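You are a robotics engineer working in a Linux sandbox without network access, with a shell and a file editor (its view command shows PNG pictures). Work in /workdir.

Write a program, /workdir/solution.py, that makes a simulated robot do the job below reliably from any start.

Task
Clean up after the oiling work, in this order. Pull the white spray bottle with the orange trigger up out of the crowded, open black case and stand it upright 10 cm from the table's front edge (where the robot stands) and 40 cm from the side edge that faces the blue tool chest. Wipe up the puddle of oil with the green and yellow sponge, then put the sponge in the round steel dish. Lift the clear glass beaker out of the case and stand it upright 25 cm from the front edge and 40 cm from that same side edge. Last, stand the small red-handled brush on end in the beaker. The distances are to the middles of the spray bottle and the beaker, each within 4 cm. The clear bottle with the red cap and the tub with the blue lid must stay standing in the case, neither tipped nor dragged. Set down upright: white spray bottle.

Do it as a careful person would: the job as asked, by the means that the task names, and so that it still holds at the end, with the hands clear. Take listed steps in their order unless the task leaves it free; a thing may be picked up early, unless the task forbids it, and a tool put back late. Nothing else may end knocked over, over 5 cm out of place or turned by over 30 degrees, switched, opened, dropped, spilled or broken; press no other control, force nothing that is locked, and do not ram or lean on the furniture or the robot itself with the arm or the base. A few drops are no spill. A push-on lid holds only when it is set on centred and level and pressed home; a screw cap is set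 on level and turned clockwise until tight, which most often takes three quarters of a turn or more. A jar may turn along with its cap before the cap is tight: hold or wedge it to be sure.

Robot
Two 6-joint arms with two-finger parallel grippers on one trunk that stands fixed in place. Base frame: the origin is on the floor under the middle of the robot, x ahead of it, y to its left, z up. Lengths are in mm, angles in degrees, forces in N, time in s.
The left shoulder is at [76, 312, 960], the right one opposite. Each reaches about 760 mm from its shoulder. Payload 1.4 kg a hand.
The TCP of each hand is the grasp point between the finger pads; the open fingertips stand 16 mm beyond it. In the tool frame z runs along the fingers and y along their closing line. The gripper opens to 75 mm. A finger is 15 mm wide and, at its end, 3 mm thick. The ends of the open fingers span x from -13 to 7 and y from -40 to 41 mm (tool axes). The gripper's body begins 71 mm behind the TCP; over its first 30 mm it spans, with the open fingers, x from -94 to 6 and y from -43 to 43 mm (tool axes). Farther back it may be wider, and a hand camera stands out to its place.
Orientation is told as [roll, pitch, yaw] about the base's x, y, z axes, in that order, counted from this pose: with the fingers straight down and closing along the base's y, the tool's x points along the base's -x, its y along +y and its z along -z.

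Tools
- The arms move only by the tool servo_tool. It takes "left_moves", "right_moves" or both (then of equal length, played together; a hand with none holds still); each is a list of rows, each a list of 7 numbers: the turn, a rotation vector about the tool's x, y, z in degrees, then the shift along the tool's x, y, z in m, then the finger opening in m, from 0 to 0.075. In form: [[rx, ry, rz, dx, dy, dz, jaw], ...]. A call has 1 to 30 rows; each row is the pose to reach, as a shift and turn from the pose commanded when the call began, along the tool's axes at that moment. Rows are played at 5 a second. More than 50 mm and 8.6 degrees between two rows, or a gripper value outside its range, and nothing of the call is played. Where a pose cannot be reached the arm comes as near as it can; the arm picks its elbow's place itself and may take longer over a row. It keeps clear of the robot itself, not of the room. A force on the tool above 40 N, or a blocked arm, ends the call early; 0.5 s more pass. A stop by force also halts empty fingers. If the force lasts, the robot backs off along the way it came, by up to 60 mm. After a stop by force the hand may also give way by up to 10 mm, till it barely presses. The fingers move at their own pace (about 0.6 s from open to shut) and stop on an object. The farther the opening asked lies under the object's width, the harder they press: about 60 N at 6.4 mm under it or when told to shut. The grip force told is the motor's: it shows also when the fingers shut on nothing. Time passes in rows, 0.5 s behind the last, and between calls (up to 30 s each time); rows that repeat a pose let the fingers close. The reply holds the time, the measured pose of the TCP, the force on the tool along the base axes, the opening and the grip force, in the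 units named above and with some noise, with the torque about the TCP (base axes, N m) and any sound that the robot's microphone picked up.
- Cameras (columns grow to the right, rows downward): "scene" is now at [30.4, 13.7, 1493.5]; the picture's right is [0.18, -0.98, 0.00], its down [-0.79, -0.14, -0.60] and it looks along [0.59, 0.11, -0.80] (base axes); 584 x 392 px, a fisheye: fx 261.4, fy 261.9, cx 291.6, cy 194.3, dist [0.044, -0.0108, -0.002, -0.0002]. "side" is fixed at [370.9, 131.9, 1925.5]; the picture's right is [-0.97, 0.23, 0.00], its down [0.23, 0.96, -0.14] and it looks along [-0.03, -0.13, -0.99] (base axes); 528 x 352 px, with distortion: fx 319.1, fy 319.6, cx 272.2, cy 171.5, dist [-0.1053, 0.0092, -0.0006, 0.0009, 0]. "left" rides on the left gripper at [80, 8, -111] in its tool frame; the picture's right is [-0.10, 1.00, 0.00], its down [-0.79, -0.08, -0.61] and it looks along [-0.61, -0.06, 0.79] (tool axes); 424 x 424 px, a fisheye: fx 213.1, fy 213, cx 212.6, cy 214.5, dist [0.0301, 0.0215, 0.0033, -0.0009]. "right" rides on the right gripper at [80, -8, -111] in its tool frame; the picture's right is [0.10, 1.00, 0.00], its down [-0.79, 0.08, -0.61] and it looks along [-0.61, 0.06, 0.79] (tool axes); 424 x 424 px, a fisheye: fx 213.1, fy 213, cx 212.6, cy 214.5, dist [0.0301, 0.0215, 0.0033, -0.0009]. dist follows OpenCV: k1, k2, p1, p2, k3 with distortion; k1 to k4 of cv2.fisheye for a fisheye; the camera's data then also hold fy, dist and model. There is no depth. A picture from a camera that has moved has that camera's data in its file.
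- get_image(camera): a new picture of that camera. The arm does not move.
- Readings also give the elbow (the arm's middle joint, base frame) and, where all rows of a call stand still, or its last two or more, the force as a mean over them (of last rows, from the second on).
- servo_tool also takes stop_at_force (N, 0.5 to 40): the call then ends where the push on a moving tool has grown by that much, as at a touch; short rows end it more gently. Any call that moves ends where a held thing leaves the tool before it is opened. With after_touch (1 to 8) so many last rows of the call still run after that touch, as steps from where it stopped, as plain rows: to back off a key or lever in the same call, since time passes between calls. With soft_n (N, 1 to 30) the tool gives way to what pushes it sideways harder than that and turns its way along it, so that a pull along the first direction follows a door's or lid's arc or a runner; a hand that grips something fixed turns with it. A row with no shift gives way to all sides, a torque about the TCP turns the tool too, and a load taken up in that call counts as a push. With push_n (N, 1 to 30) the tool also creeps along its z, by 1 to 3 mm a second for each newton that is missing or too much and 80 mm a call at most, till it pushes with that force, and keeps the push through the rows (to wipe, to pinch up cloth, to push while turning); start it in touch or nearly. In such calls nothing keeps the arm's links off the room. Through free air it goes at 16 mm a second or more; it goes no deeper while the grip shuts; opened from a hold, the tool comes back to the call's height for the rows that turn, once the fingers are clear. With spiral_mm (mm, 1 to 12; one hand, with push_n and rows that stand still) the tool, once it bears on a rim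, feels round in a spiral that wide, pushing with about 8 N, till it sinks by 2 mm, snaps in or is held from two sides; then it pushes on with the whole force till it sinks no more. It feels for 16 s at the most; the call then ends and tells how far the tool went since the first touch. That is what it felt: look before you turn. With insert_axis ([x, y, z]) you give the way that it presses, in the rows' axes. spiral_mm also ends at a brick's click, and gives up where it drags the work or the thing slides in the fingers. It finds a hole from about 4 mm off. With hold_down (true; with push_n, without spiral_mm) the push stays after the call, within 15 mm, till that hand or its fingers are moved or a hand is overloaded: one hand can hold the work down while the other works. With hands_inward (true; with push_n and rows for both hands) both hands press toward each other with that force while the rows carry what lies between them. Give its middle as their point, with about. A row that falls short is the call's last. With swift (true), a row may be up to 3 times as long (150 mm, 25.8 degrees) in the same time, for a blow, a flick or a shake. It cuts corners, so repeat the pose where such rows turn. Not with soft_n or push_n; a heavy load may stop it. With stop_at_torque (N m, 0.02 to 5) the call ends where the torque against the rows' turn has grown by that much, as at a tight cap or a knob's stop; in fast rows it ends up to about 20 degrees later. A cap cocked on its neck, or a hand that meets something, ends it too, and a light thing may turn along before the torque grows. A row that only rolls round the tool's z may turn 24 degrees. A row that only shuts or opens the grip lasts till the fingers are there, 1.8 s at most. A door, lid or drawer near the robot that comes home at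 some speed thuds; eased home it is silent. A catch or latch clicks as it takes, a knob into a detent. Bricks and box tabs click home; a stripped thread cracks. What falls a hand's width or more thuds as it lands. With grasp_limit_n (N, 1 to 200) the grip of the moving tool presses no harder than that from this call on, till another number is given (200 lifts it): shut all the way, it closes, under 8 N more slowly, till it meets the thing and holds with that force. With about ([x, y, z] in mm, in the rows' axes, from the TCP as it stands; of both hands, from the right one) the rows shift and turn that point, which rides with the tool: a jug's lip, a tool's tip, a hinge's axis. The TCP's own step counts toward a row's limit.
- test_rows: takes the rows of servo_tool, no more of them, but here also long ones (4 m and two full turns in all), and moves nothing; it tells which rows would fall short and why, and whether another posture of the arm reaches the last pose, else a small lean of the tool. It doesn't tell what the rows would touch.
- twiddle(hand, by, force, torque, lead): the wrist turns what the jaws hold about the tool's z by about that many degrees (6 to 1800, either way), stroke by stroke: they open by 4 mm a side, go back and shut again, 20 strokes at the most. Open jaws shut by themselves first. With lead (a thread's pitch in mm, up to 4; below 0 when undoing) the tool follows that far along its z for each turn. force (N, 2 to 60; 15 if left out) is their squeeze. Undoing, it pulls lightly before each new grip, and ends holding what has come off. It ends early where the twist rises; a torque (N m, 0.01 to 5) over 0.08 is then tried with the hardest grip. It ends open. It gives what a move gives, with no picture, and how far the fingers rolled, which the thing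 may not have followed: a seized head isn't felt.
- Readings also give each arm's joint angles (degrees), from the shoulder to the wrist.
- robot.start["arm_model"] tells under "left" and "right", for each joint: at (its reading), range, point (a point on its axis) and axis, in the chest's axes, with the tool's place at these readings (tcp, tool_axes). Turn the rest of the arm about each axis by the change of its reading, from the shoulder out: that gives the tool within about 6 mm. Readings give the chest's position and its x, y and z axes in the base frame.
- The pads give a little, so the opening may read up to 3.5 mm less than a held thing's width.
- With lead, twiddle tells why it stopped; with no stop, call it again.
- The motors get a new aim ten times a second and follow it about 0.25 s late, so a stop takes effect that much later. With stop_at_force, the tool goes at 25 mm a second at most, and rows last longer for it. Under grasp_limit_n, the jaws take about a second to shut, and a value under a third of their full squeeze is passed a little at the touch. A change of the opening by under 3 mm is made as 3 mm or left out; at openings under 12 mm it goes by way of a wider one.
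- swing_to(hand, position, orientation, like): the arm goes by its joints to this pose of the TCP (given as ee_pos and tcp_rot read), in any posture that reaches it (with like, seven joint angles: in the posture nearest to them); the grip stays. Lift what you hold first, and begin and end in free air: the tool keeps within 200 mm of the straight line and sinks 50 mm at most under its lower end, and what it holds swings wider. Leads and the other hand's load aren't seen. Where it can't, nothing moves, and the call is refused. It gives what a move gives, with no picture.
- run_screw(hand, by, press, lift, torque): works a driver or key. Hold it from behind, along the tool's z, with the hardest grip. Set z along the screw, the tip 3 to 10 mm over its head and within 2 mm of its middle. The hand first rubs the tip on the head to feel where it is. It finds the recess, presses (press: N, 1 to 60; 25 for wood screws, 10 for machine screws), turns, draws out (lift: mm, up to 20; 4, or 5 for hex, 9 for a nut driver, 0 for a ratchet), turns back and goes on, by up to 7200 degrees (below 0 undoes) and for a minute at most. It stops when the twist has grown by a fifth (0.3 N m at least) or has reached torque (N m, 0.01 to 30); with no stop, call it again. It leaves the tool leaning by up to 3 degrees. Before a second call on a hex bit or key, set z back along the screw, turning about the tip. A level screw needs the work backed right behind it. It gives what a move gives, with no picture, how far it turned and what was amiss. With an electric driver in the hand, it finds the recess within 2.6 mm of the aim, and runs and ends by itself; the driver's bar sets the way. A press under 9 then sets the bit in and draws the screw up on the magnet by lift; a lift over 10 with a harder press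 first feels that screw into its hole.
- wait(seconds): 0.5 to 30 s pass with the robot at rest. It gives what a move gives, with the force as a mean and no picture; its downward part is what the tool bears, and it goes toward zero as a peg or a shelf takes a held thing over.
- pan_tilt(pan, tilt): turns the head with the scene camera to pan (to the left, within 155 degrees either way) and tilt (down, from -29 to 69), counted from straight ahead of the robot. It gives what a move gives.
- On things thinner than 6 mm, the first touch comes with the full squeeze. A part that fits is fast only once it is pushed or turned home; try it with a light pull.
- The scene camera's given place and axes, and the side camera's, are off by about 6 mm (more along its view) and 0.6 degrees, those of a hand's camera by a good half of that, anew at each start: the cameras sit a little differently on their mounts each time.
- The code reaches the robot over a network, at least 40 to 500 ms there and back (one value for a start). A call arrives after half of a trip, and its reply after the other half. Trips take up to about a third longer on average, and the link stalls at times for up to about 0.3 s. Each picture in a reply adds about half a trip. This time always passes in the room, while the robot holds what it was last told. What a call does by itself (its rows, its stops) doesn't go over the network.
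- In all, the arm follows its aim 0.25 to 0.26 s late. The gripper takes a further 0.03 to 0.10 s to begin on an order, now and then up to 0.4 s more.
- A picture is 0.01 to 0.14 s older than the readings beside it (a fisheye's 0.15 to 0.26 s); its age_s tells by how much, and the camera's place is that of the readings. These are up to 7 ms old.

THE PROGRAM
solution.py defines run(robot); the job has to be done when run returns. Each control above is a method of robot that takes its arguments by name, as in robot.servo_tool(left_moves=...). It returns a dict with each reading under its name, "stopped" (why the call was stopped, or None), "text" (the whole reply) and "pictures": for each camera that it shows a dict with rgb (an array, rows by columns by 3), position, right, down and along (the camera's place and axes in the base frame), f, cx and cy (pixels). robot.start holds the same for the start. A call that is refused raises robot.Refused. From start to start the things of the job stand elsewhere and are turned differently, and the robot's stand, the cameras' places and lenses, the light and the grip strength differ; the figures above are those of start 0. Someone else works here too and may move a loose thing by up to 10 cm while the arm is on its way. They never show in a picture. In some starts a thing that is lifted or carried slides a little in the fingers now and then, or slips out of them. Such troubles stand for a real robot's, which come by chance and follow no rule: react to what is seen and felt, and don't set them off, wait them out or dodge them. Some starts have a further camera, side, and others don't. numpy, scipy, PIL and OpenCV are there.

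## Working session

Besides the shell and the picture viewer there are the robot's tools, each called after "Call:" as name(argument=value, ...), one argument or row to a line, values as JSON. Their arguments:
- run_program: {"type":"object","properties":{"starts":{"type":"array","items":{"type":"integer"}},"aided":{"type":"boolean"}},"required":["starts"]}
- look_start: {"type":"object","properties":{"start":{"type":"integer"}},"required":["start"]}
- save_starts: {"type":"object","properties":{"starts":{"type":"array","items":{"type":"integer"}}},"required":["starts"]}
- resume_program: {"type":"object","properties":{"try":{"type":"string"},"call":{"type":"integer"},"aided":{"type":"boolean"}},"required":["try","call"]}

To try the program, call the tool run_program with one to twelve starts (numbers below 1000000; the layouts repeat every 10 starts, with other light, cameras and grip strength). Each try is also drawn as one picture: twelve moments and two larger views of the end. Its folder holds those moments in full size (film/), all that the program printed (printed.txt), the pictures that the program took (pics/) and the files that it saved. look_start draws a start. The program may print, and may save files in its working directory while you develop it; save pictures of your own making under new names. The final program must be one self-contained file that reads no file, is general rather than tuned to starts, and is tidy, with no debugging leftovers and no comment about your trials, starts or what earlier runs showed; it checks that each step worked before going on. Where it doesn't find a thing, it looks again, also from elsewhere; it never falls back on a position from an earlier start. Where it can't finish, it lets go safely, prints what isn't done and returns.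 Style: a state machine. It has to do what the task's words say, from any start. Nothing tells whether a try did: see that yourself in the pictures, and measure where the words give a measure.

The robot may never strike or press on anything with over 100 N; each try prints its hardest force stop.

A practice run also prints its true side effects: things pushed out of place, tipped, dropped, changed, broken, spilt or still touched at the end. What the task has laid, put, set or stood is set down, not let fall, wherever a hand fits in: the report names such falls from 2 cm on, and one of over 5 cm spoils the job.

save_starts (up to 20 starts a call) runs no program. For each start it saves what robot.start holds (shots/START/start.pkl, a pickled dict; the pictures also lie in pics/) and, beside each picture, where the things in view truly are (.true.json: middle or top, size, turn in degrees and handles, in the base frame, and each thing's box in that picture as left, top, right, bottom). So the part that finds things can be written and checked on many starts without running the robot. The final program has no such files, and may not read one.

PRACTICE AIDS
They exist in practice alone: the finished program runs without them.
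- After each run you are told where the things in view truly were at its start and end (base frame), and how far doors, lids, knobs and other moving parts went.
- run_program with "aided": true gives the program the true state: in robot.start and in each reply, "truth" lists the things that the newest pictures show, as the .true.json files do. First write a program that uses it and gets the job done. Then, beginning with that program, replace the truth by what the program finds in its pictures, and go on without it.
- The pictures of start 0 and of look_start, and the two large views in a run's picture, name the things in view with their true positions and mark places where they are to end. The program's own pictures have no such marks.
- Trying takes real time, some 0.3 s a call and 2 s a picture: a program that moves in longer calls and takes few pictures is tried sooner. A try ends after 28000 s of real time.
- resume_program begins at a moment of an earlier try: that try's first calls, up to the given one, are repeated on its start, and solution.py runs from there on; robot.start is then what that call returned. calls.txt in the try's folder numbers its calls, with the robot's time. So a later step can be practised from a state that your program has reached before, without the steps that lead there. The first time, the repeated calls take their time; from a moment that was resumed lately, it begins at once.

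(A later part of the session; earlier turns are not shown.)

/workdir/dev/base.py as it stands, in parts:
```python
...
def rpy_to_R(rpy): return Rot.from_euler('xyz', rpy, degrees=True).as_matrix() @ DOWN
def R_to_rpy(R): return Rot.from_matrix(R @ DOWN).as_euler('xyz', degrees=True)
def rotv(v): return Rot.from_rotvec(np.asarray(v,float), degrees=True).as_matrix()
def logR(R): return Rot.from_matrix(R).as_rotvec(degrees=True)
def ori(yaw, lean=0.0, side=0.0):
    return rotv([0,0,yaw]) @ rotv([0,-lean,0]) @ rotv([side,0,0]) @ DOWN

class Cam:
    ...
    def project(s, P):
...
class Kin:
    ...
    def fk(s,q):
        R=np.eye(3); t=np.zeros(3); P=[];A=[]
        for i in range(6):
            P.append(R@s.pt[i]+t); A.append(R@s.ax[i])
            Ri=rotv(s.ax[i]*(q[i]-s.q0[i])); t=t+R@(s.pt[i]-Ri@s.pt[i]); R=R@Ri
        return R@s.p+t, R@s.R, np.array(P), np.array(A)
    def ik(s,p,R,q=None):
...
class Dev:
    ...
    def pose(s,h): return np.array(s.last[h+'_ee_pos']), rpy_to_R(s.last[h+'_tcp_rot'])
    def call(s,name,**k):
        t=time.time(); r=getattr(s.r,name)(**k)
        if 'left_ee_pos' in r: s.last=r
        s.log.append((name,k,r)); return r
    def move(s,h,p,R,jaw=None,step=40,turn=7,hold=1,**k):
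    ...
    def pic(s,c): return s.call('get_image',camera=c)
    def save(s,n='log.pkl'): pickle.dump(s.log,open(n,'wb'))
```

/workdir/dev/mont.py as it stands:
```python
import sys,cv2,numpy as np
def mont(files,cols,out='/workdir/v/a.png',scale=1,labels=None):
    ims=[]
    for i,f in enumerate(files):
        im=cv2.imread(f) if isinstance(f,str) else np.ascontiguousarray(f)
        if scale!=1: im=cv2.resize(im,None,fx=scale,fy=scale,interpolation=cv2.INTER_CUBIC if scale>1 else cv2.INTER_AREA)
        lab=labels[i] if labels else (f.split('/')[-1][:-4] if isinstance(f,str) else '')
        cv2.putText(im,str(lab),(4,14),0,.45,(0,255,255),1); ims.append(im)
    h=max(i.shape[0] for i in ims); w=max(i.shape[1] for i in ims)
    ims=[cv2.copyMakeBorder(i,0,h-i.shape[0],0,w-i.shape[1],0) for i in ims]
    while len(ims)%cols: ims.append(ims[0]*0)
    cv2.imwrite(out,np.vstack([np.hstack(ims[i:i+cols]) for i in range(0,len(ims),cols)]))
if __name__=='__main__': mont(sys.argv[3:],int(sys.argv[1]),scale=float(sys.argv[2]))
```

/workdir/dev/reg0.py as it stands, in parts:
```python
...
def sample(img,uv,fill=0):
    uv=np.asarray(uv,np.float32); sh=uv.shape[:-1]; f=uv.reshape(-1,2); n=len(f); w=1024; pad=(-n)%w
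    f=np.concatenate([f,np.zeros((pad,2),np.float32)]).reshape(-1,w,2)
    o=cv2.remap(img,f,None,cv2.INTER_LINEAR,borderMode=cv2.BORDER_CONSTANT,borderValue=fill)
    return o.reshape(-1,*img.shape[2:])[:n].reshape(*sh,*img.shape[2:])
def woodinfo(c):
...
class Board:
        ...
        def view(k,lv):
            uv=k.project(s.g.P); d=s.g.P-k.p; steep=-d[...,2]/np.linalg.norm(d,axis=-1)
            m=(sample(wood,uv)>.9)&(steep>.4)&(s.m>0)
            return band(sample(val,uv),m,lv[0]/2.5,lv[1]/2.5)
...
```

```bash
cd /workdir; cat > dev/t_fit.py <<'E'
import sys; sys.path.insert(0,'/workdir/dev')
from base import *
np.set_printoptions(precision=1,suppress=True,linewidth=200)
out=pickle.load(open('v/reg.pkl','rb'))
def skew(v): return np.array([[0,-v[2],v[1]],[v[2],0,-v[0]],[-v[1],v[0],0]])
for s in ('1','6','13'):
  d=pickle.load(open(f'shots/{s}/start.pkl','rb'))
  for h in ('right','left'):
    K=Kin(d['arm_model'][h]); rows=[o for o in out if o[0]==s and o[1]==h and o[7]>.7 and o[8][3]<1.0]
    A=[];b=[];fke=[]
    for _,_,q,tcp,R,w,t,cc,sd in rows:
        p,RR,P,ax=K.fk(q); fke.append(np.r_[p-tcp,logR(RR@R.T)]); k=np.pi/180
        J=np.vstack([ax.T,np.cross(ax,p-P).T*k])
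        Bm=np.block([[np.eye(3),np.zeros((3,3))],[-skew(p-[450,0,740])*k,np.eye(3)]])
        Tm=np.block([[R,np.zeros((3,3))],[np.zeros((3,3)),R]])
        A.append(np.hstack([J,Bm,Tm])); b.append(np.r_[w,t])
    W=np.tile([1/.15]*3+[1/.7]*3,len(rows)); A=np.vstack(A); b=np.concatenate(b)
    for name,pr in (('joints',[3]*6+[.6]*3+[10]*3+[.35]*3+[3]*3),('j+tool',[2]*6+[.6]*3+[10]*3+[3]*3+[6]*3)):
        pr=np.array(pr); x=np.linalg.solve((A*W[:,None]**2).T@A+np.diag(1/pr**2),(A*W[:,None]**2).T@b)
        r=(b-A@x).reshape(-1,6)
        print(s,h,name,'dq',x[:6],'base',x[6:12],'tool',x[12:],'res',np.round(r.std(0),2))
    print('   fk err',np.abs(fke).max(0))
E
python3 dev/t_fit.py
python3 - <<'E'
import sys; sys.path.insert(0,'/workdir/dev')
from base import *
d=pickle.load(open('shots/0/start.pkl','rb')); K=Kin(d['arm_model']['right']); C=np.array([25,0,1485.])
for p in ([300,-20,1100.],[330,-30,1050.],[380,-40,950.]):
  p=np.array(p); v=(p-C)/np.linalg.norm(p-C)
  for name in ('y','-y','x','-x'):
    for a in range(0,360,30):
        e1=np.cross(v,[0,1,0]); e1/=np.linalg.norm(e1); z=rotv(v*a)@e1; u=v*(-1 if name[0]=='-' else 1)
        R=np.stack([np.cross(u,z),u,z],1) if name[-1]=='y' else np.stack([u,np.cross(z,u),z],1)
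        q,e=K.ik(p,R,[30,10,100,0,90,0])
        if e<1: print(p,name,a,np.round(q),np.round(R_to_rpy(R),1))
E
```

```text
1 right joints dq [-0.9  0.6 -0.3  3.6 -3.1 -0.7] base [-0.4 -0.7  0.3 12.6 -3.6 -2.3] tool [ 0.2 -0.5 -0.  -2.8  0.4 -2.4] res [0.2 0.2 0.2 0.8 0.9 0.5]
1 right j+tool dq [-0.9  0.6 -0.2  3.5 -3.1 -0.1] base [-0.4 -0.7  0.3 12.9 -3.8 -2.1] tool [ 0.2 -0.5 -0.6 -2.8 -0.  -2.5] res [0.2 0.2 0.2 0.8 0.9 0.5]
   fk err [0.4 0.5 0.6 0.1 0.1 0.1]
1 left joints dq [ 0.2  0.3 -0.8 -3.   0.3 -0.1] base [ -0.1  -0.1   0.3 -18.5   2.4  -2. ] tool [-0.2 -0.3 -0.   5.5  2.  -7.7] res [0.2 0.1 0.1 0.7 0.6 0.8]
1 left j+tool dq [ 0.2  0.3 -0.9 -2.8  0.3 -0.2] base [ -0.1  -0.1   0.3 -18.2   2.6  -3.7] tool [-0.2 -0.3 -0.2  5.4  1.8 -8.8] res [0.2 0.1 0.1 0.6 0.6 0.8]
   fk err [0.5 0.4 0.5 0.1 0.1 0.1]
6 right joints dq [ 0.5  0.4  0.6 -1.   0.5 -0.4] base [ 0.3 -1.  -0.3 -4.3 10.7  2.3] tool [-0.1 -0.2 -0.  -1.2  1.3 -3. ] res [0.2 0.1 0.2 0.6 0.5 0.8]
6 right j+tool dq [ 0.4  0.4  0.6 -0.9  0.5 -0.2] base [ 0.3 -1.  -0.3 -4.4 10.9  2.3] tool [-0.1 -0.2 -0.3 -1.3  1.1 -3.1] res [0.2 0.1 0.2 0.6 0.5 0.8]
   fk err [0.5 0.4 0.6 0.1 0.1 0.1]
6 left joints dq [ 0.1  0.4  0.1 -0.5 -1.   5.7] base [ 0.3 -0.5 -0.3 -5.  14.8 -5.9] tool [ 0.  -0.  -0.1 -5.   3.4 -4. ] res [0.2 0.1 0.1 0.8 0.7 0.7]
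6 left j+tool dq [ 0.1  0.4 -0.1 -0.2 -1.   1.9] base [ 0.3 -0.5 -0.3 -4.3 14.9 -8.5] tool [ 0.  -0.  -4.  -5.4  0.2 -5.4] res [0.2 0.1 0.1 0.7 0.6 0.7]
   fk err [0.4 0.5 0.6 0.1 0.1 0.1]
13 right joints dq [ 0.6  1.1  0.4 -0.6  1.8 -2.5] base [ 0.3 -1.1 -0.2 -2.6  6.   4.9] tool [-0.   0.  -0.   0.6 -1.1 -7.3] res [0.1 0.1 0.3 1.1 0.9 0.9]
13 right j+tool dq [ 0.6  1.   0.4 -0.6  1.8 -0.7] base [ 0.3 -1.1 -0.1 -2.7  6.1  4.5] tool [-0.   0.  -1.8  0.6 -2.5 -7.5] res [0.1 0.1 0.3 1.1 0.9 0.9]
   fk err [0.3 0.3 0.7 0.1 0.1 0.1]
13 left joints dq [ 0.4  0.5  0.4 -0.5 -0.8  0.2] base [ 0.1 -0.2 -0.1 -0.   3.6  0.7] tool [ 0.1 -0.4  0.   2.  -0.1 -6.2] res [0.2 0.1 0.1 1.  0.8 1. ]
13 left j+tool dq [ 0.4  0.5  0.3 -0.4 -0.8  0.2] base [ 0.1 -0.2 -0.1  0.1  3.6 -0.7] tool [ 0.1 -0.4 -0.   1.9 -0.2 -7.1] res [0.2 0.1 0.1 1.  0.8 1. ]
   fk err [0.4 0.5 0.6 0.1 0.1 0.1]
[ 300.  -20. 1100.] -y 240 [ 25.  22.  72.  83.  19. -27.] [ 68.5 -29.1  34.9]
[ 300.  -20. 1100.] -y 270 [ 23.  -8. 131. -28.  24.  50.] [ 87.6 -35.5   0. ]
[ 300.  -20. 1100.] -y 300 [ 30. -12. 155. -72.  57.  67.] [107.8 -31.4 -35.8]
[ 300.  -20. 1100.] x 240 [  26.    7.   87.   79.   19. -114.] [-56.6 -54.4 175.8]
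[ 300.  -20. 1100.] x 270 [ 29. -22. 139. -23.  30. -39.] [-86.6 -54.4 175.8]
[ 300.  -20. 1100.] x 300 [ 44. -24. 159. -60.  71. -27.] [-116.6  -54.4  175.8]
[ 300.  -20. 1100.] -x 240 [22. 20. 87. 78. 19. 53.] [56.6 54.4 -4.2]
[ 330.  -30. 1050.] -y 240 [ 22.  29.  73.  83.  19. -35.] [ 68.2 -28.3  34.5]
[ 330.  -30. 1050.] -y 270 [ 19.   2. 133. -38.  21.  48.] [ 86.8 -35.    0. ]
[ 330.  -30. 1050.] x 270 [ 24. -12. 143. -35.  26. -40.] [-85.4 -54.8 174.4]
[ 330.  -30. 1050.] x 300 [ 37.  -7. 162. -81.  65. -25.] [-115.4  -54.8  174.4]
[ 330.  -30. 1050.] -x 240 [19. 29. 86. 78. 20. 46.] [55.4 54.8 -5.6]
[380. -40. 950.] -y 240 [ 18.  47.  68.  82.  20. -46.] [ 68.9 -26.9  34. ]
[380. -40. 950.] -y 270 [ 15.  26. 130. -56.  17.  47.] [ 86.4 -33.6  -0. ]
[380. -40. 950.] x 270 [ 18.  15. 144. -61.  21. -42.] [-84.6 -56.3 173.6]
[380. -40. 950.] -x 240 [16. 50. 77. 77. 21. 36.] [54.6 56.3 -6.4]
```

```bash
cd /workdir; cat > dev/e3.py <<'E'
def run(robot):
    D=Dev(robot)
    import io, contextlib
    try:
      with contextlib.redirect_stdout(io.StringIO()):
        D.call('pan_tilt',pan=0,tilt=58)
        p,R=D.pose('left'); D.move('left',p+[0,0,50],ori(0,25))
        D.move('left',[230,600,1100],ori(50,25))
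        D.move('right',[330,-200,1050],ori(20,30)); D.move('right',[330,-100,1100],ori(50,70))
        for rpy,j in [([86.8,-35,0],75),([86.8,-35,0],0),([-85.4,-54.8,174.4],75),([-85.4,-54.8,174.4],0)]:
            D.move('right',[330,0,1070],rpy_to_R(rpy),jaw=j,hold=5); D.move('right',[330,0,1070],rpy_to_R(rpy),jaw=j,hold=2); D.pic('scene')
        D.move('right',[330,-100,1100],ori(50,70)); D.move('right',[450,-100,950],ori(20,30),jaw=75)
        for j in (75,40,10,0):
            D.move('right',[470,-50,900],ori(20,10),jaw=j,hold=5); D.pic('right')
    finally:
        D.save()
E
cat dev/base.py dev/e3.py > solution.py
```

```text
(no output)
```

Call:
run_program(
  starts=[6],
  aided=true,
)

```text
start 6: the program ran to its end; ended at 44 s after 27 calls; force stops 0; side effects: sponge was laid on the spill, not wiped over it; picture: runs/004_start6/film.png
truly, at the start (base frame, mm): degreaser bottle middle [400.0, 193.0, 855.0], turned -90.0 degrees; table front top [450.0, 484.0, 740.0], turned -90.0 degrees; white spirit bottle middle [477.0, 255.0, 864.0], turned -90.0 degrees; grease tub middle [403.0, 288.0, 766.0], turned -90.0 degrees; sponge middle [440.0, -303.0, 756.0]; parts dish middle [735.0, -331.0, 761.0], turned -2.0 degrees; measuring beaker middle [487.0, 117.0, 790.0], turned 86.0 degrees; grease brush middle [545.0, -140.0, 746.0], turned -16.0 degrees; degreaser bottle trigger middle [400.0, 224.0, 923.0], turned to -0.0 degrees (shut 0.0, open 20.0); lid middle [477.0, 255.0, 978.0], turned -90.0 degrees; grease lid middle [403.0, 288.0, 788.0], turned -90.0 degrees; zip slider middle [343.0, 315.0, 765.0], slid to 197.0 (shut 0.0, open 197.0); zip case middle [440.0, 210.0, 754.0], turned 0.0 degrees; case lid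 middle [622.0, 210.0, 774.0], turned to 170.0 degrees (shut 0.0, open 170.0)
truly, at the end (base frame, mm): degreaser bottle middle [400.0, 193.0, 855.0], turned -90.0 degrees; table front top [450.0, 484.0, 740.0], turned -90.0 degrees; white spirit bottle middle [477.0, 255.0, 864.0], turned -90.0 degrees; grease tub middle [403.0, 288.0, 766.0], turned -90.0 degrees; sponge middle [440.0, -303.0, 756.0]; parts dish middle [735.0, -331.0, 761.0], turned -2.0 degrees; measuring beaker middle [487.0, 117.0, 790.0], turned 86.0 degrees; grease brush middle [545.0, -140.0, 746.0], turned -16.0 degrees; degreaser bottle trigger middle [400.0, 224.0, 923.0], turned to -0.0 degrees (shut 0.0, open 20.0); zip case middle [440.0, 210.0, 754.0], turned 0.0 degrees; cut-off brake middle [718.0, -108.0, 756.0], turned -90.0 degrees; lid middle [477.0, 255.0, 978.0], turned -90.0 degrees; case lid middle [622.0, 210.0, 774.0], turned to 170.0 degrees (shut 0.0, open 170.0); grease lid middle [403.0, 288.0, 788.0], turned -90.0 degrees; cut-off lever middle [770.0, -181.0, 750.0], turned to -0.0 degrees (shut 0.0, open 26.0); brake lead middle [834.0, -113.0, 742.0]
truly, parts that move: degreaser bottle trigger turns from 0 (shut) to 20 (open) degrees: -0 at the start, -0 to -0 on the way, -0 at the end; zip slider slides from 0 (shut) to 197 (open) mm: 197 at the start, 197 to 197 on the way, 197 at the end; case lid turns from 0 (shut) to 170 (open) degrees: 170 at the start, 170 to 170 on the way, 170 at the end; cut-off lever turns from 0 (shut) to 26 (open) degrees: -0 at the start, -0 to -0 on the way, -0 at the end
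```

```bash
cd /workdir; cat > dev/t_grip.py <<'E'
import sys; sys.path.insert(0,'/workdir/dev')
from base import *; from mont import mont
log=pickle.load(open('runs/004_start6/log.pkl','rb')); L=[]; H=[]
for e in log[1:]:
    r=e[-1]
    if 'left_ee_pos' in r: last=r
    for n,p in r.get('pictures',{}).items():
        if n!='scene': H.append(p['rgb'][120:330,90:330,::-1]); continue
        c=Cam(p); tcp=np.array(last['right_ee_pos']); R=rpy_to_R(last['right_tcp_rot']); k=len(L); s=1.4
        a=np.arange(-150,150,1/s); z=np.arange(-280,50,1/s); A,Z=np.meshgrid(a,z)
        P=np.stack([A,0*A,Z],-1) if k<2 else np.stack([0*A-20,A,Z],-1)
        im=cv2.remap(c.rgb,c.project(tcp+P@R.T).astype(np.float32),None,cv2.INTER_CUBIC)
        im=(255*(im/255.)**.5).astype(np.uint8)[...,::-1].copy()
        for v in range(-150,151,50): cv2.line(im,(int((v+150)*s),0),(int((v+150)*s),999),(0,0,255) if v==0 else (255,128,0),1)
        for v in range(-250,51,50): cv2.line(im,(0,int((v+280)*s)),(999,int((v+280)*s)),(0,0,255) if v==0 else (255,128,0),1)
        L.append(im); print(last['right_finger_gap'])
mont(L+[cv2.resize((255*(h/255.)**.6).astype(np.uint8),None,fx=1.75,fy=1.75) for h in H],4)
E
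python3 dev/t_grip.py
```

```text
75.0
0.0
75.0
0.0
```

View /workdir/v/a.png

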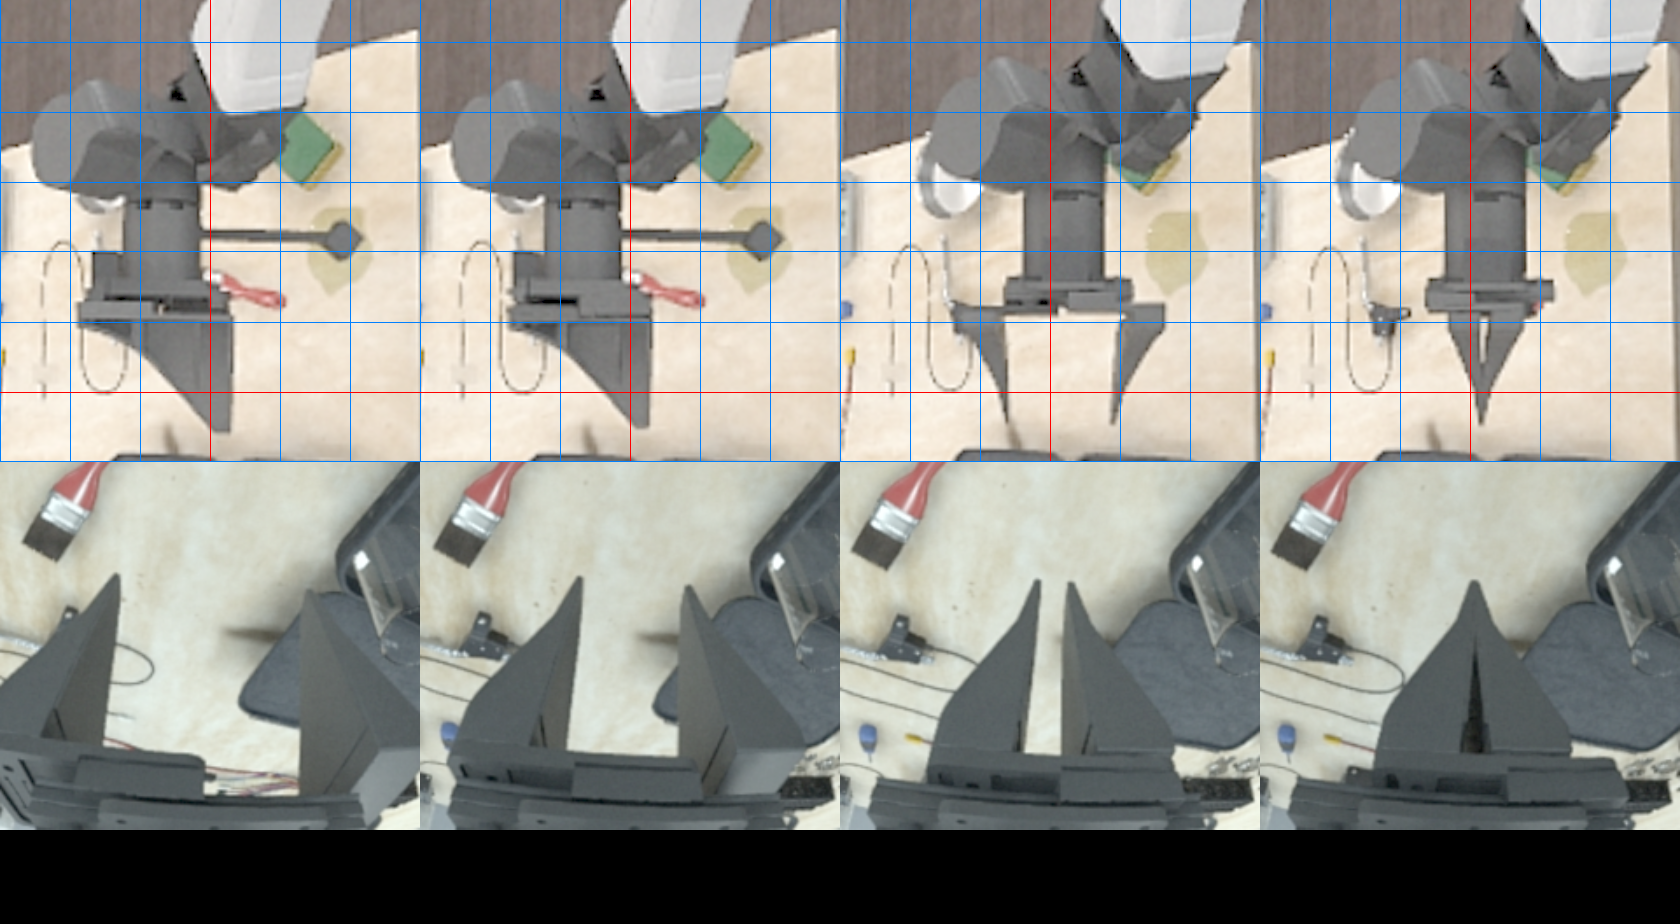

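```bash
cd /workdir; cat > dev/t_tips.py <<'E'
import sys; sys.path.insert(0,'/workdir/dev')
from base import *; from reg0 import *; from mont import mont
np.set_printoptions(precision=1,suppress=True,linewidth=200)
def tips(c,tcp,R,gap):
    rel,wood=woodinfo(c); g=np.exp(rel.mean(2)); out=[]
    for sgn in (-1,1):
        uv=c.project(tcp+R@[6,sgn*(gap/2+1.5),16]); S=4
        u=np.arange(-14,14,1/S); U,V=np.meshgrid(u,u); patch=sample(g,np.dstack([U,V])+uv)
        dark=(patch<.6).astype(np.uint8); n,lab=cv2.connectedComponents(dark)
        l=np.bincount(lab[-1][dark[-1]>0],minlength=2).argmax(); m=lab==l
        if l==0 or m[0].any() or m[:,0].any() and m[:,-1].any(): out.append(None); continue
        top=np.flatnonzero(m.any(1))[0]; w3=m[min(top+3*S,len(u)-1)].sum()/S
        if not 2<w3<7.5 or np.median(patch[max(top-4*S,0):top-S][:,m[top+S]])<.75: out.append(None); continue
        out.append(uv+[u[m[top+2*S]].mean(),u[top]])
    return out
res={'left':[],'right':[]}
def add(s,h,p,r):
    c=Cam(p); tcp=np.array(r[h+'_ee_pos']); R=rpy_to_R(r[h+'_tcp_rot']); t=tips(c,tcp,R,r[h+'_finger_gap'])
    nom=[c.project(tcp+R@[6,sg*(r[h+'_finger_gap']/2+1.5),16]) for sg in (-1,1)]
    d=np.concatenate([a-b if a is not None else [np.nan]*2 for a,b in zip(t,nom)]); return d
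for s in range(20):
    d=pickle.load(open(f'shots/{s}/start.pkl','rb'))
    for h in res: res[h].append(add(s,h,d['pictures'][h],d))
for h in res: a=np.array(res[h]); print(h,np.nanmean(a,0),np.nanstd(a,0),np.isfinite(a).sum(0))
for s in (1,6,13):
    log=pickle.load(open(f'runs/003_start{s}/log.pkl','rb')); res={'left':[],'right':[]}
    for e in log[1:]:
        r=e[-1]
        if 'left_ee_pos' in r: last=r
        for n,p in r.get('pictures',{}).items():
            if n in res: res[n].append(add(s,n,p,last))
    for h in res: a=np.array(res[h]); print(s,h,np.nanmean(a,0),np.nanstd(a,0),np.isfinite(a).sum(0))
E
python3 dev/t_tips.py
```

```text
left [ 1.1  0.  -0.   0.1] [2.7 1.8 3.4 3.6] [ 3  3 16 16]
right [-5.6 -0.8 -0.5  0.6] [5.8 4.7 3.1 2.8] [12 12 18 18]
1 left [-0.7  3.5 -2.9  3.7] [0.4 0.2 0.5 1.3] [6 6 5 5]
1 right [-1.1 -4.3  2.3 -3.4] [0.5 0.4 0.2 0.5] [6 6 6 6]
6 left [-4.1 -1.8  0.4 -2. ] [0.5 0.3 0.7 1.4] [6 6 6 6]
6 right [-1.4 -0.8 -0.5 -1.3] [0.6 0.8 0.5 0.3] [8 8 7 7]
13 left [ 1.3 -1.4  0.2 -0.3] [0.5 0.6 0.2 0.6] [5 5 3 3]
13 right [1.6 0.4 0.5 0.8] [0.4 0.4 0.3 0.3] [5 5 5 5]
numpy/_core/fromnumeric.py:3860: RuntimeWarning: Mean of empty slice.
  return _methods._mean(a, axis=axis, dtype=dtype,
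numpy/_core/_methods.py:144: RuntimeWarning: invalid value encountered in divide
  ret = ret.dtype.type(ret / rcount)
```

Call:
save_starts(
  starts=[20,21,22,23,24,25,26,27,28,29,30,31,32,33,34,35,36,37,38,39],
)

```text
shots/20: start.pkl, pics/000_scene.true.json, pics/000_right.true.json, pics/000_left.true.json, pics/000_side.true.json
shots/21: start.pkl, pics/000_scene.true.json, pics/000_right.true.json, pics/000_left.true.json, pics/000_side.true.json
shots/22: start.pkl, pics/000_scene.true.json, pics/000_right.true.json, pics/000_left.true.json, pics/000_side.true.json
shots/23: start.pkl, pics/000_scene.true.json, pics/000_right.true.json, pics/000_left.true.json, pics/000_side.true.json
shots/24: start.pkl, pics/000_scene.true.json, pics/000_right.true.json, pics/000_left.true.json, pics/000_side.true.json
shots/25: start.pkl, pics/000_scene.true.json, pics/000_right.true.json, pics/000_left.true.json, pics/000_side.true.json
shots/26: start.pkl, pics/000_scene.true.json, pics/000_right.true.json, pics/000_left.true.json, pics/000_side.true.json
shots/27: start.pkl, pics/000_scene.true.json, pics/000_right.true.json, pics/000_left.true.json, pics/000_side.true.json
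shots/28: start.pkl, pics/000_scene.true.json, pics/000_right.true.json, pics/000_left.true.json, pics/000_side.true.json
shots/29: start.pkl, pics/000_scene.true.json, pics/000_right.true.json, pics/000_left.true.json, pics/000_side.true.json
shots/30: start.pkl, pics/000_scene.true.json, pics/000_right.true.json, pics/000_left.true.json, pics/000_side.true.json
shots/31: start.pkl, pics/000_scene.true.json, pics/000_right.true.json, pics/000_left.true.json, pics/000_side.true.json
shots/32: start.pkl, pics/000_scene.true.json, pics/000_right.true.json, pics/000_left.true.json, pics/000_side.true.json
shots/33: start.pkl, pics/000_scene.true.json, pics/000_right.true.json, pics/000_left.true.json, pics/000_side.true.json
shots/34: start.pkl, pics/000_scene.true.json, pics/000_right.true.json, pics/000_left.true.json, pics/000_side.true.json
shots/35: start.pkl, pics/000_scene.true.json, pics/000_right.true.json, pics/000_left.true.json, pics/000_side.true.json
shots/36: start.pkl, pics/000_scene.true.json, pics/000_right.true.json, pics/000_left.true.json, pics/000_side.true.json
shots/37: start.pkl, pics/000_scene.true.json, pics/000_right.true.json, pics/000_left.true.json, pics/000_side.true.json
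shots/38: start.pkl, pics/000_scene.true.json, pics/000_right.true.json, pics/000_left.true.json, pics/000_side.true.json
shots/39: start.pkl, pics/000_scene.true.json, pics/000_right.true.json, pics/000_left.true.json, pics/000_side.true.json
```

```bash
cd /workdir; mkdir -p src; cat > src/00_head.py <<'E'
"""Clean up after the oiling work.

Lengths are in mm, angles in degrees, forces in N. A pose is a 4 x 4 matrix. All places are
told in the frame in which the head camera sees the table; each hand camera is tied to that
frame by the wood grain, which also calibrates its arm.
"""
import enum
import itertools
from dataclasses import dataclass, replace
from functools import cached_property

import cv2
import numpy as np
from scipy.optimize import minimize
from scipy.spatial.transform import Rotation

TABLE_Z = 740.0
UP = np.array([0.0, 0.0, 1.0])


class Trouble(Exception):
    """A step did not work; the text says why."""


E
cat > src/10_geom.py <<'E'
# ------------------------------------------------------------------ geometry

def shift(*offset):
    """The pose that only shifts, by x, y, z or by an array of such offsets."""
    offset = np.asarray(offset[0] if len(offset) == 1 else offset, float)
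    pose = np.tile(np.eye(4), offset.shape[:-1] + (1, 1))
    pose[..., :3, 3] = offset
    return pose


def turn(*vector):
    """The pose that only turns, by a rotation vector or by an array of them."""
    vector = np.asarray(vector[0] if len(vector) == 1 else vector, float)
    pose = shift(np.zeros_like(vector))
    matrices = Rotation.from_rotvec(vector.reshape(-1, 3), degrees=True).as_matrix()
    pose[..., :3, :3] = matrices.reshape(vector.shape + (3,))
    return pose


def position(pose):
    return pose[..., :3, 3]


def rotation_vector(pose):
    vectors = Rotation.from_matrix(pose[..., :3, :3].reshape(-1, 3, 3)).as_rotvec(degrees=True)
    return vectors.reshape(pose.shape[:-2] + (3,))


def invert(pose):
    return np.linalg.inv(pose)


def transform(pose, points):
    """Points (n, 3) carried by one pose or by each of many."""
    return np.asarray(points) @ np.swapaxes(pose[..., :3, :3], -1, -2) + pose[..., None, :3, 3]


def raised(pose, height):
    return shift(0, 0, height) @ pose


def nudged(pose, change):
    """The pose turned about its own place by change[:3] and shifted by change[3:]."""
    result = turn(change[..., :3]) @ pose
    result[..., :3, 3] = position(pose) + change[..., 3:]
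    return result


def difference(pose, base):
    """The change that nudges base into pose."""
    return np.concatenate([rotation_vector(pose @ invert(base)),
                           position(pose) - position(base)], -1)


def line(start, end, step=30.0, step_angle=6.0):
    """Poses on the straight way from start (left out) to end."""
    change = difference(end, start)
    count = int(max(1, np.ceil(norm(change[3:]) / step), np.ceil(norm(change[:3]) / step_angle)))
    return nudged(np.tile(start, (count, 1, 1)), np.arange(1, count + 1)[:, None] / count * change)


def on_table(x, y, yaw=0.0):
    """The pose of a thing that stands on the table."""
    x, y, yaw = np.broadcast_arrays(x, y, yaw)
    return shift(np.stack([x, y, np.full(x.shape, TABLE_Z)], -1)) @ turn(yaw[..., None] * UP)


FINGERS_DOWN = turn(0, 180, 0)


def tool_pose(place, yaw=0.0, lean=0.0):
    """Fingers down at a place, closing level; a positive lean points them towards the yaw."""
    return shift(place) @ turn(0, 0, yaw) @ turn(0, -lean, 0) @ FINGERS_DOWN


def yaw_of(pose):
    return np.degrees(np.arctan2(pose[..., 1, 0], pose[..., 0, 0]))


def heading(vector):
    return float(np.degrees(np.arctan2(vector[1], vector[0])))


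def wrap(angle, period=360.0):
    return (angle + period / 2) % period - period / 2


def norm(vector):
    return np.linalg.norm(vector, axis=-1)


def grid(*axes):
    """All combinations of the given values, along a new last axis."""
    return np.stack(np.meshgrid(*axes, indexing="ij"), -1).astype(float)


def at_height(places, z):
    return np.concatenate([places, np.full(places.shape[:-1] + (1,), float(z))], -1)


def circle(radius, z, count=24, centre=(0, 0)):
    angles = np.linspace(0, 2 * np.pi, count, endpoint=False)
    return at_height(centre + radius * np.stack([np.cos(angles), np.sin(angles)], -1), z)


E
cat > src/20_view.py <<'E'
# ------------------------------------------------------------------ pictures

def blur(image, sigma):
    return cv2.GaussianBlur(image, (0, 0), sigma, borderType=cv2.BORDER_REFLECT)


def disc(radius):
    return cv2.getStructuringElement(cv2.MORPH_ELLIPSE, (2 * radius + 1,) * 2)


def sample(image, pixels):
    """The image at any array of (column, row) places; zero outside."""
    flat = np.asarray(pixels, np.float32).reshape(-1, 2)
    padded = np.pad(flat, ((0, -len(flat) % 1024), (0, 0))).reshape(-1, 1024, 2)
    values = cv2.remap(np.asarray(image, np.float32), padded, None, cv2.INTER_LINEAR)
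    channels = image.shape[2:]
    return values.reshape((-1,) + channels)[:len(flat)].reshape(pixels.shape[:-1] + channels)


def ramp(value, zero, one):
    """0 at zero, 1 at one, and straight in between."""
    return np.clip((value - zero) / (one - zero), 0, 1)


class View:
    """A fisheye picture with its camera's pose, and its colours relative to the table's wood."""

    def __init__(self, picture):
        self.rgb = picture["rgb"].astype(np.float32)
        self.focal = np.array([picture["f"], picture.get("fy", picture["f"])])
        self.centre = np.array([picture["cx"], picture["cy"]])
        self.distortion = np.asarray(picture.get("dist", np.zeros(4)), float)[:4]
        axes = np.stack([picture["right"], picture["down"], picture["along"]], 1)
        self.pose = shift(picture["position"]) @ turn(rotation_vector(axes))
        rows, columns = self.rgb.shape[:2]
        self.pixels = grid(np.arange(rows), np.arange(columns))[..., ::-1]
        self.open = (norm(self.pixels - self.centre) < 0.53 * columns).astype(np.float32)

    def _bend(self, angle):
        return 1 + angle ** 2 * np.polyval(self.distortion[::-1], angle ** 2)

    def project(self, points, pose=None):
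        pose = self.pose if pose is None else pose
        local = (points - position(pose)) @ pose[:3, :3]
        radius = np.hypot(local[..., 0], local[..., 1]) + 1e-9
        angle = np.minimum(np.arctan2(radius, local[..., 2]), 1.7)
        return local[..., :2] * (angle * self._bend(angle) / radius)[..., None] * self.focal \
            + self.centre

    def rays(self, pixels):
        offset = (pixels - self.centre) / self.focal
        radius = norm(offset) + 1e-9
        angle = radius
        for _ in range(6):
            angle = radius / self._bend(angle)
        local = np.concatenate([offset * (np.sin(angle) / radius)[..., None],
                                np.cos(angle)[..., None]], -1)
        return local @ self.pose[:3, :3].T

    def at(self, layer, points):
        return sample(layer, self.project(points))

    @cached_property
    def colour(self):
        """The logarithm of each channel over that of the wood."""
        image = blur(self.rgb, 0.6) + 4
        rays = self.rays(self.pixels[::3, ::3])
        reach = (TABLE_Z - self.pose[2, 3]) / np.minimum(rays[..., 2], -1e-3)
        x, y, _ = np.moveaxis(position(self.pose) + rays * reach[..., None], -1, 0)
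        near = image[::3, ::3][(x > 200) & (x < 1000) & (abs(y) < 800)]
        near = near if len(near) > 100 else image.reshape(-1, 3)
        grey = near.mean(1)
        return np.log(image / np.median(near[grey > 0.72 * np.percentile(grey, 92)], 0))

    @cached_property
    def layers(self):
        """How much each pixel looks like each material, from 0 to 1."""
        light = self.colour.mean(2)
        red = self.colour[..., 0] - self.colour[..., 1]
        blue = self.colour[..., 2] - self.colour[..., 1]
        lit = ramp(light, -2.6, -2.0)
        layers = {
            "wood": ramp(light, -0.6, -0.35) * ramp(light, 0.4, 0.25) * ramp(abs(blue), 0.17, 0.11)
            * ramp(abs(red + 0.45 * blue), 0.08, 0.05),
            "green": ramp(red, -0.15, -0.45) * ramp(blue, 0.1, -0.05) * lit,
            "red": ramp(red, 0.15, 0.55) * ramp(blue, -0.25, -0.05) * lit,
            "orange": ramp(red, 0.05, 0.2) * ramp(blue, -0.2, -0.55) * lit,
            "yellow": ramp(red, 0.15, 0.05) * ramp(red, -0.3, -0.15) * ramp(blue, -0.12, -0.3) * lit,
            "blue": ramp(blue, 0.22, 0.36) * ramp(red, -0.15, -0.28) * lit,
            "grey": ramp(blue - red, 0.06, 0.16) * ramp(blue - red, 0.5, 0.36)
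            * ramp(light, -1.3, -0.9),
            "dark": ramp(light, -0.5, -1.2),
        }
        layers["white"] = layers["grey"] * ramp(light, -0.85, -0.5)
        return {name: (layer * self.open).astype(np.float32) for name, layer in layers.items()}

    def fingertip(self, expected):
        """The pixel of the fingertip near the expected one, if it stands out clearly."""
        zoom = 4
        steps = np.arange(-16, 16, 1 / zoom)
        light = sample(self.colour.mean(2), expected + grid(steps, steps)[..., ::-1])
        dark = light < -0.51
        labels = cv2.connectedComponents(dark.astype(np.uint8))[1]
        finger = dark & (labels == np.bincount(labels[-1][dark[-1]], minlength=2).argmax())
        top = finger.any(1).argmax()
        if not 4 * zoom < top < len(steps) - 4 * zoom:
            return None
        beyond = light[top - 4 * zoom:top - zoom][:, finger[top + zoom]]
        if not 2 < finger[top + 3 * zoom].sum() / zoom < 7.5 or np.median(beyond) < -0.29:
            return None
        return expected + [steps[finger[top + 2 * zoom]].mean(), steps[top]]


def band_pass(values, mask, fine, wide):
    """The detail between two widths inside a mask, and the weight that it deserves."""
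    mask = mask.astype(np.float32)
    near, far = blur(mask, fine), blur(mask, wide)
    detail = blur(values * mask, fine) / (near + 1e-3) - blur(values * mask, wide) / (far + 1e-3)
    return detail, np.clip(2 * near - 1, 0, 1) * mask


def fit_line(points):
    """The point and direction of the line that most of the points lie on."""
    pairs = points[np.random.default_rng(0).integers(len(points), size=(300, 2))]
    along = pairs[:, 1] - pairs[:, 0] + 1e-6
    across = along[:, ::-1] * [1, -1] / norm(along)[:, None]
    near = abs(np.einsum("pnk,pk->pn", points - pairs[:, :1], across)) < 3
    best = points[near[near.sum(1).argmax()]]
    if np.ptp(best, axis=0).max() < 250:
        raise Trouble("an edge of the table is not in sight")
    return best.mean(0), np.linalg.svd(best - best.mean(0), full_matrices=False)[2][0]


class Table:
    """The table top as the head camera sees it: its corner, its edges and its grain."""

    STEP = 2.5
    CELLS = at_height(grid(np.arange(100, 1100, STEP), np.arange(-750, 950, STEP)), TABLE_Z)
    COARSE, FINE = (2.8, 12.0), (1.2, 5.6)

    def __init__(self, views):
        self.grain = np.mean([view.at(self._grain(view), self.CELLS) for view in views], 0)
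        wood = np.mean([view.at(view.layers["wood"], self.CELLS) for view in views], 0) > 0.6
        opened = cv2.morphologyEx(wood.astype(np.uint8), cv2.MORPH_OPEN, disc(2))
        count, labels, stats, _ = cv2.connectedComponentsWithStats(opened)
        if count < 2 or stats[1:, 4].max() * self.STEP ** 2 < 2e5:
            raise Trouble("the table is not in sight")
        top = labels == 1 + stats[1:, 4].argmax()
        (front, along_front), (side, along_side) = self._edge(top, 0), self._edge(top, 1)
        if abs(along_front @ along_side) > 0.06:
            raise Trouble("the table's edges do not meet squarely")
        reach = np.linalg.solve(np.stack([along_front, -along_side], 1), side - front)[0]
        yaw = wrap(heading(along_front) - 90, 180)
        # x runs inwards from the front edge, y inwards from the edge beside the tool chest.
        self.corner = on_table(*(front + reach * along_front), yaw)
        self.inside = transform(invert(self.corner), self.CELLS)[..., :2].min(-1)
        self.wood = cv2.erode((wood & (self.inside > 0)).astype(np.uint8), disc(2)) > 0

    @staticmethod
    def _grain(view):
        return 0.4 * view.colour[..., 1] + 0.6 * view.colour[..., 2]

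    def _edge(self, top, axis):
        """The line where the top begins along an axis: the innermost steep fall of light."""
        light = np.moveaxis(np.exp(self.grain), axis, 0)
        top, cells = np.moveaxis(top, axis, 0), np.moveaxis(self.CELLS, axis, 0)
        points = []
        for column, first in enumerate(top.argmax(0)):
            if 6 < first < len(top) - 30 and top[first:first + 16, column].all():
                profile = light[first - 5:first + 16, column]
                level = np.median(profile[-5:])
                below = np.flatnonzero(profile[:-5] < 0.8 * level)
                if len(below):
                    last = below[-1]
                    part = ramp(0.8 * level, profile[last], profile[last + 1] + 1e-6)
                    place = cells[first - 5 + last, column, :2].copy()
                    place[axis] += (part - 0.4) * self.STEP
                    points.append(place)
        if len(points) < 60:
            raise Trouble("an edge of the table is not in sight")
        return fit_line(np.array(points))

    def spot(self, from_front, from_side):
        return transform(self.corner, [[from_front, from_side, 0]])[0, :2]

    def from_edges(self, place):
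        """The distances of a place from the front edge and from the side edge."""
        return transform(invert(self.corner), at_height(np.atleast_2d(place), TABLE_Z))[:, :2]

    def _cell(self, places):
        return ((places[..., :2] - self.CELLS[0, 0, :2]) / self.STEP)[..., ::-1]

    def register(self, view, search):
        """The camera pose under which the view's grain lies on the table's, and how sure that is.

        With search, turns of several degrees are tried first. Returns None without a good match.
        """
        reach = norm(self.CELLS[..., :2] - position(view.pose)[:2])
        steep = reach < 2.3 * (view.pose[2, 3] - TABLE_Z)
        rows, columns = np.nonzero(steep & self.wood)
        if len(rows) < 1500:
            return None
        window = np.s_[rows.min():rows.max() + 1, columns.min():columns.max() + 1]
        cells, usable, reference = self.CELLS[window], (steep & self.wood)[window], self.grain[window]
        wood = cv2.erode((view.layers["wood"] > 0.5).astype(np.uint8), disc(2))
        image = np.dstack([blur(self._grain(view), 0.8), wood])

        def laid_flat(pose, widths):
            seen = sample(image, view.project(cells, pose))
            return band_pass(seen[..., 0], usable & (seen[..., 1] > 0.9), *widths)

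        pose = view.pose
        if search:
            pose = self._search_turn(pose, cells, *laid_flat(pose, self.COARSE))
        prior = np.diag([1 / 5.0 ** 2] * 3 + [1 / 25.0 ** 2] * 3)
        for widths in [self.COARSE] * 4 + [self.FINE] * 6:
            seen, weight = laid_flat(pose, widths)
            used = weight > 0.3
            if used.sum() < 1200:
                return None
            known = band_pass(reference, weight > 0, *widths)[0]
            seen *= known[used].std() / (seen[used].std() + 1e-9)
            slope = np.stack(np.gradient((seen + known) / 2, self.STEP), -1)[used]
            rays = cells[used] - position(pose)
            slope = np.column_stack([slope, -(slope * rays[:, :2]).sum(1) / rays[:, 2]])
            jacobian = np.hstack([np.radians(np.cross(rays, slope)), slope])
            miss = (seen - known)[used]
            scale = 1.48 * np.median(abs(miss)) + 1e-6
            trust = weight[used] / (1 + (miss / 2 / scale) ** 2) ** 2 / (3.5 * widths[0] * scale) ** 2
            information = jacobian.T * trust @ jacobian + prior
            pull = jacobian.T * trust @ miss - prior @ difference(pose, view.pose)
            step = 1.3 * np.linalg.solve(information, pull)
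            pose = nudged(pose, step)
        match = np.corrcoef(np.clip(seen[used], -0.04, 0.04), np.clip(known[used], -0.04, 0.04))[0, 1]
        view.match = match, abs(step).max(), used.sum()
        return (pose, np.linalg.inv(information)) if match > 0.55 and abs(step).max() < 0.6 else None

    def _search_turn(self, pose, cells, seen, weight):
        """The turn of the camera, in coarse steps, under which the grain matches best."""
        chosen = np.flatnonzero(weight > 0.5)
        if len(chosen) < 500:
            return pose
        chosen = chosen[::max(1, len(chosen) // 1200)]
        values = np.clip(seen.ravel()[chosen], -0.04, 0.04)
        rays = cells.reshape(-1, 3)[chosen] - position(pose)
        steps = np.arange(-7.5, 7.6, 1.25)
        turns = grid(steps, steps, steps).reshape(-1, 3)
        pivot = transform(pose, [[0, 0, 135]])[0]
        poses = shift(pivot) @ turn(turns) @ shift(-pivot) @ pose
        rays = transform(turn(turns), rays)
        origins = position(poses)[:, None]
        places = origins + rays * ((TABLE_Z - origins[..., 2]) / rays[..., 2])[..., None]
        known, known_weight = band_pass(self.grain, self.wood, *self.COARSE)
        known = sample(np.clip(known, -0.04, 0.04) * known_weight, self._cell(places))
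        return poses[np.argmax(known @ values / (norm(known) + 1e-3))]


E
cat > dev/lib.py <<'E'
import glob,sys,pickle,json,time,os
sys.path.insert(0,'/workdir/dev')
from mont import mont
exec(compile(''.join(open(f).read() for f in sorted(glob.glob('/workdir/src/*.py'))),'sol','exec'))
np.set_printoptions(precision=1,suppress=True,linewidth=200)
def shot(s):
    d=pickle.load(open(f'/workdir/shots/{s}/start.pkl','rb')); T={}
    for f in glob.glob(f'/workdir/shots/{s}/pics/*.true.json'):
        for t in json.load(open(f))['things']: T[t['name']]=t
    return d,T
def true_corner(T): return np.array(T['table front']['top'][:2])-[150,894]
E
cat > dev/t_table.py <<'E'
from lib import *
R=[]
for s in range(40):
    d,T=shot(s); t0=time.time()
    try: tb=Table([View(d['pictures']['scene'])])
    except Trouble as e: print(s,e); continue
    R.append(np.r_[position(tb.corner)[:2]-true_corner(T),yaw_of(tb.corner),tb.spot(100,400)-true_corner(T)-[100,400],tb.spot(250,400)-true_corner(T)-[250,400]])
R=np.array(R); print(R.mean(0),R.std(0),abs(R).max(0),time.time()-t0,sep='\n')
E
cd dev; python3 t_table.py
```

```text
1 an edge of the table is not in sight
2 an edge of the table is not in sight
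4 an edge of the table is not in sight
5 the table's edges do not meet squarely
6 an edge of the table is not in sight
7 an edge of the table is not in sight
8 an edge of the table is not in sight
12 an edge of the table is not in sight
13 an edge of the table is not in sight
14 an edge of the table is not in sight
15 the table's edges do not meet squarely
24 the table's edges do not meet squarely
25 an edge of the table is not in sight
26 the table's edges do not meet squarely
27 an edge of the table is not in sight
28 an edge of the table is not in sight
29 an edge of the table is not in sight
30 an edge of the table is not in sight
33 an edge of the table is not in sight
34 an edge of the table is not in sight
35 an edge of the table is not in sight
36 an edge of the table is not in sight
37 an edge of the table is not in sight
38 the table's edges do not meet squarely
[  0.2 107.5   0.    0.1 107.5   0.1 107.5]
[  8.2 130.9   0.3   7.6 130.9   7.6 130.9]
[ 22.3 305.    0.4  20.7 305.6  20.7 306.4]
0.1298840045928955
```

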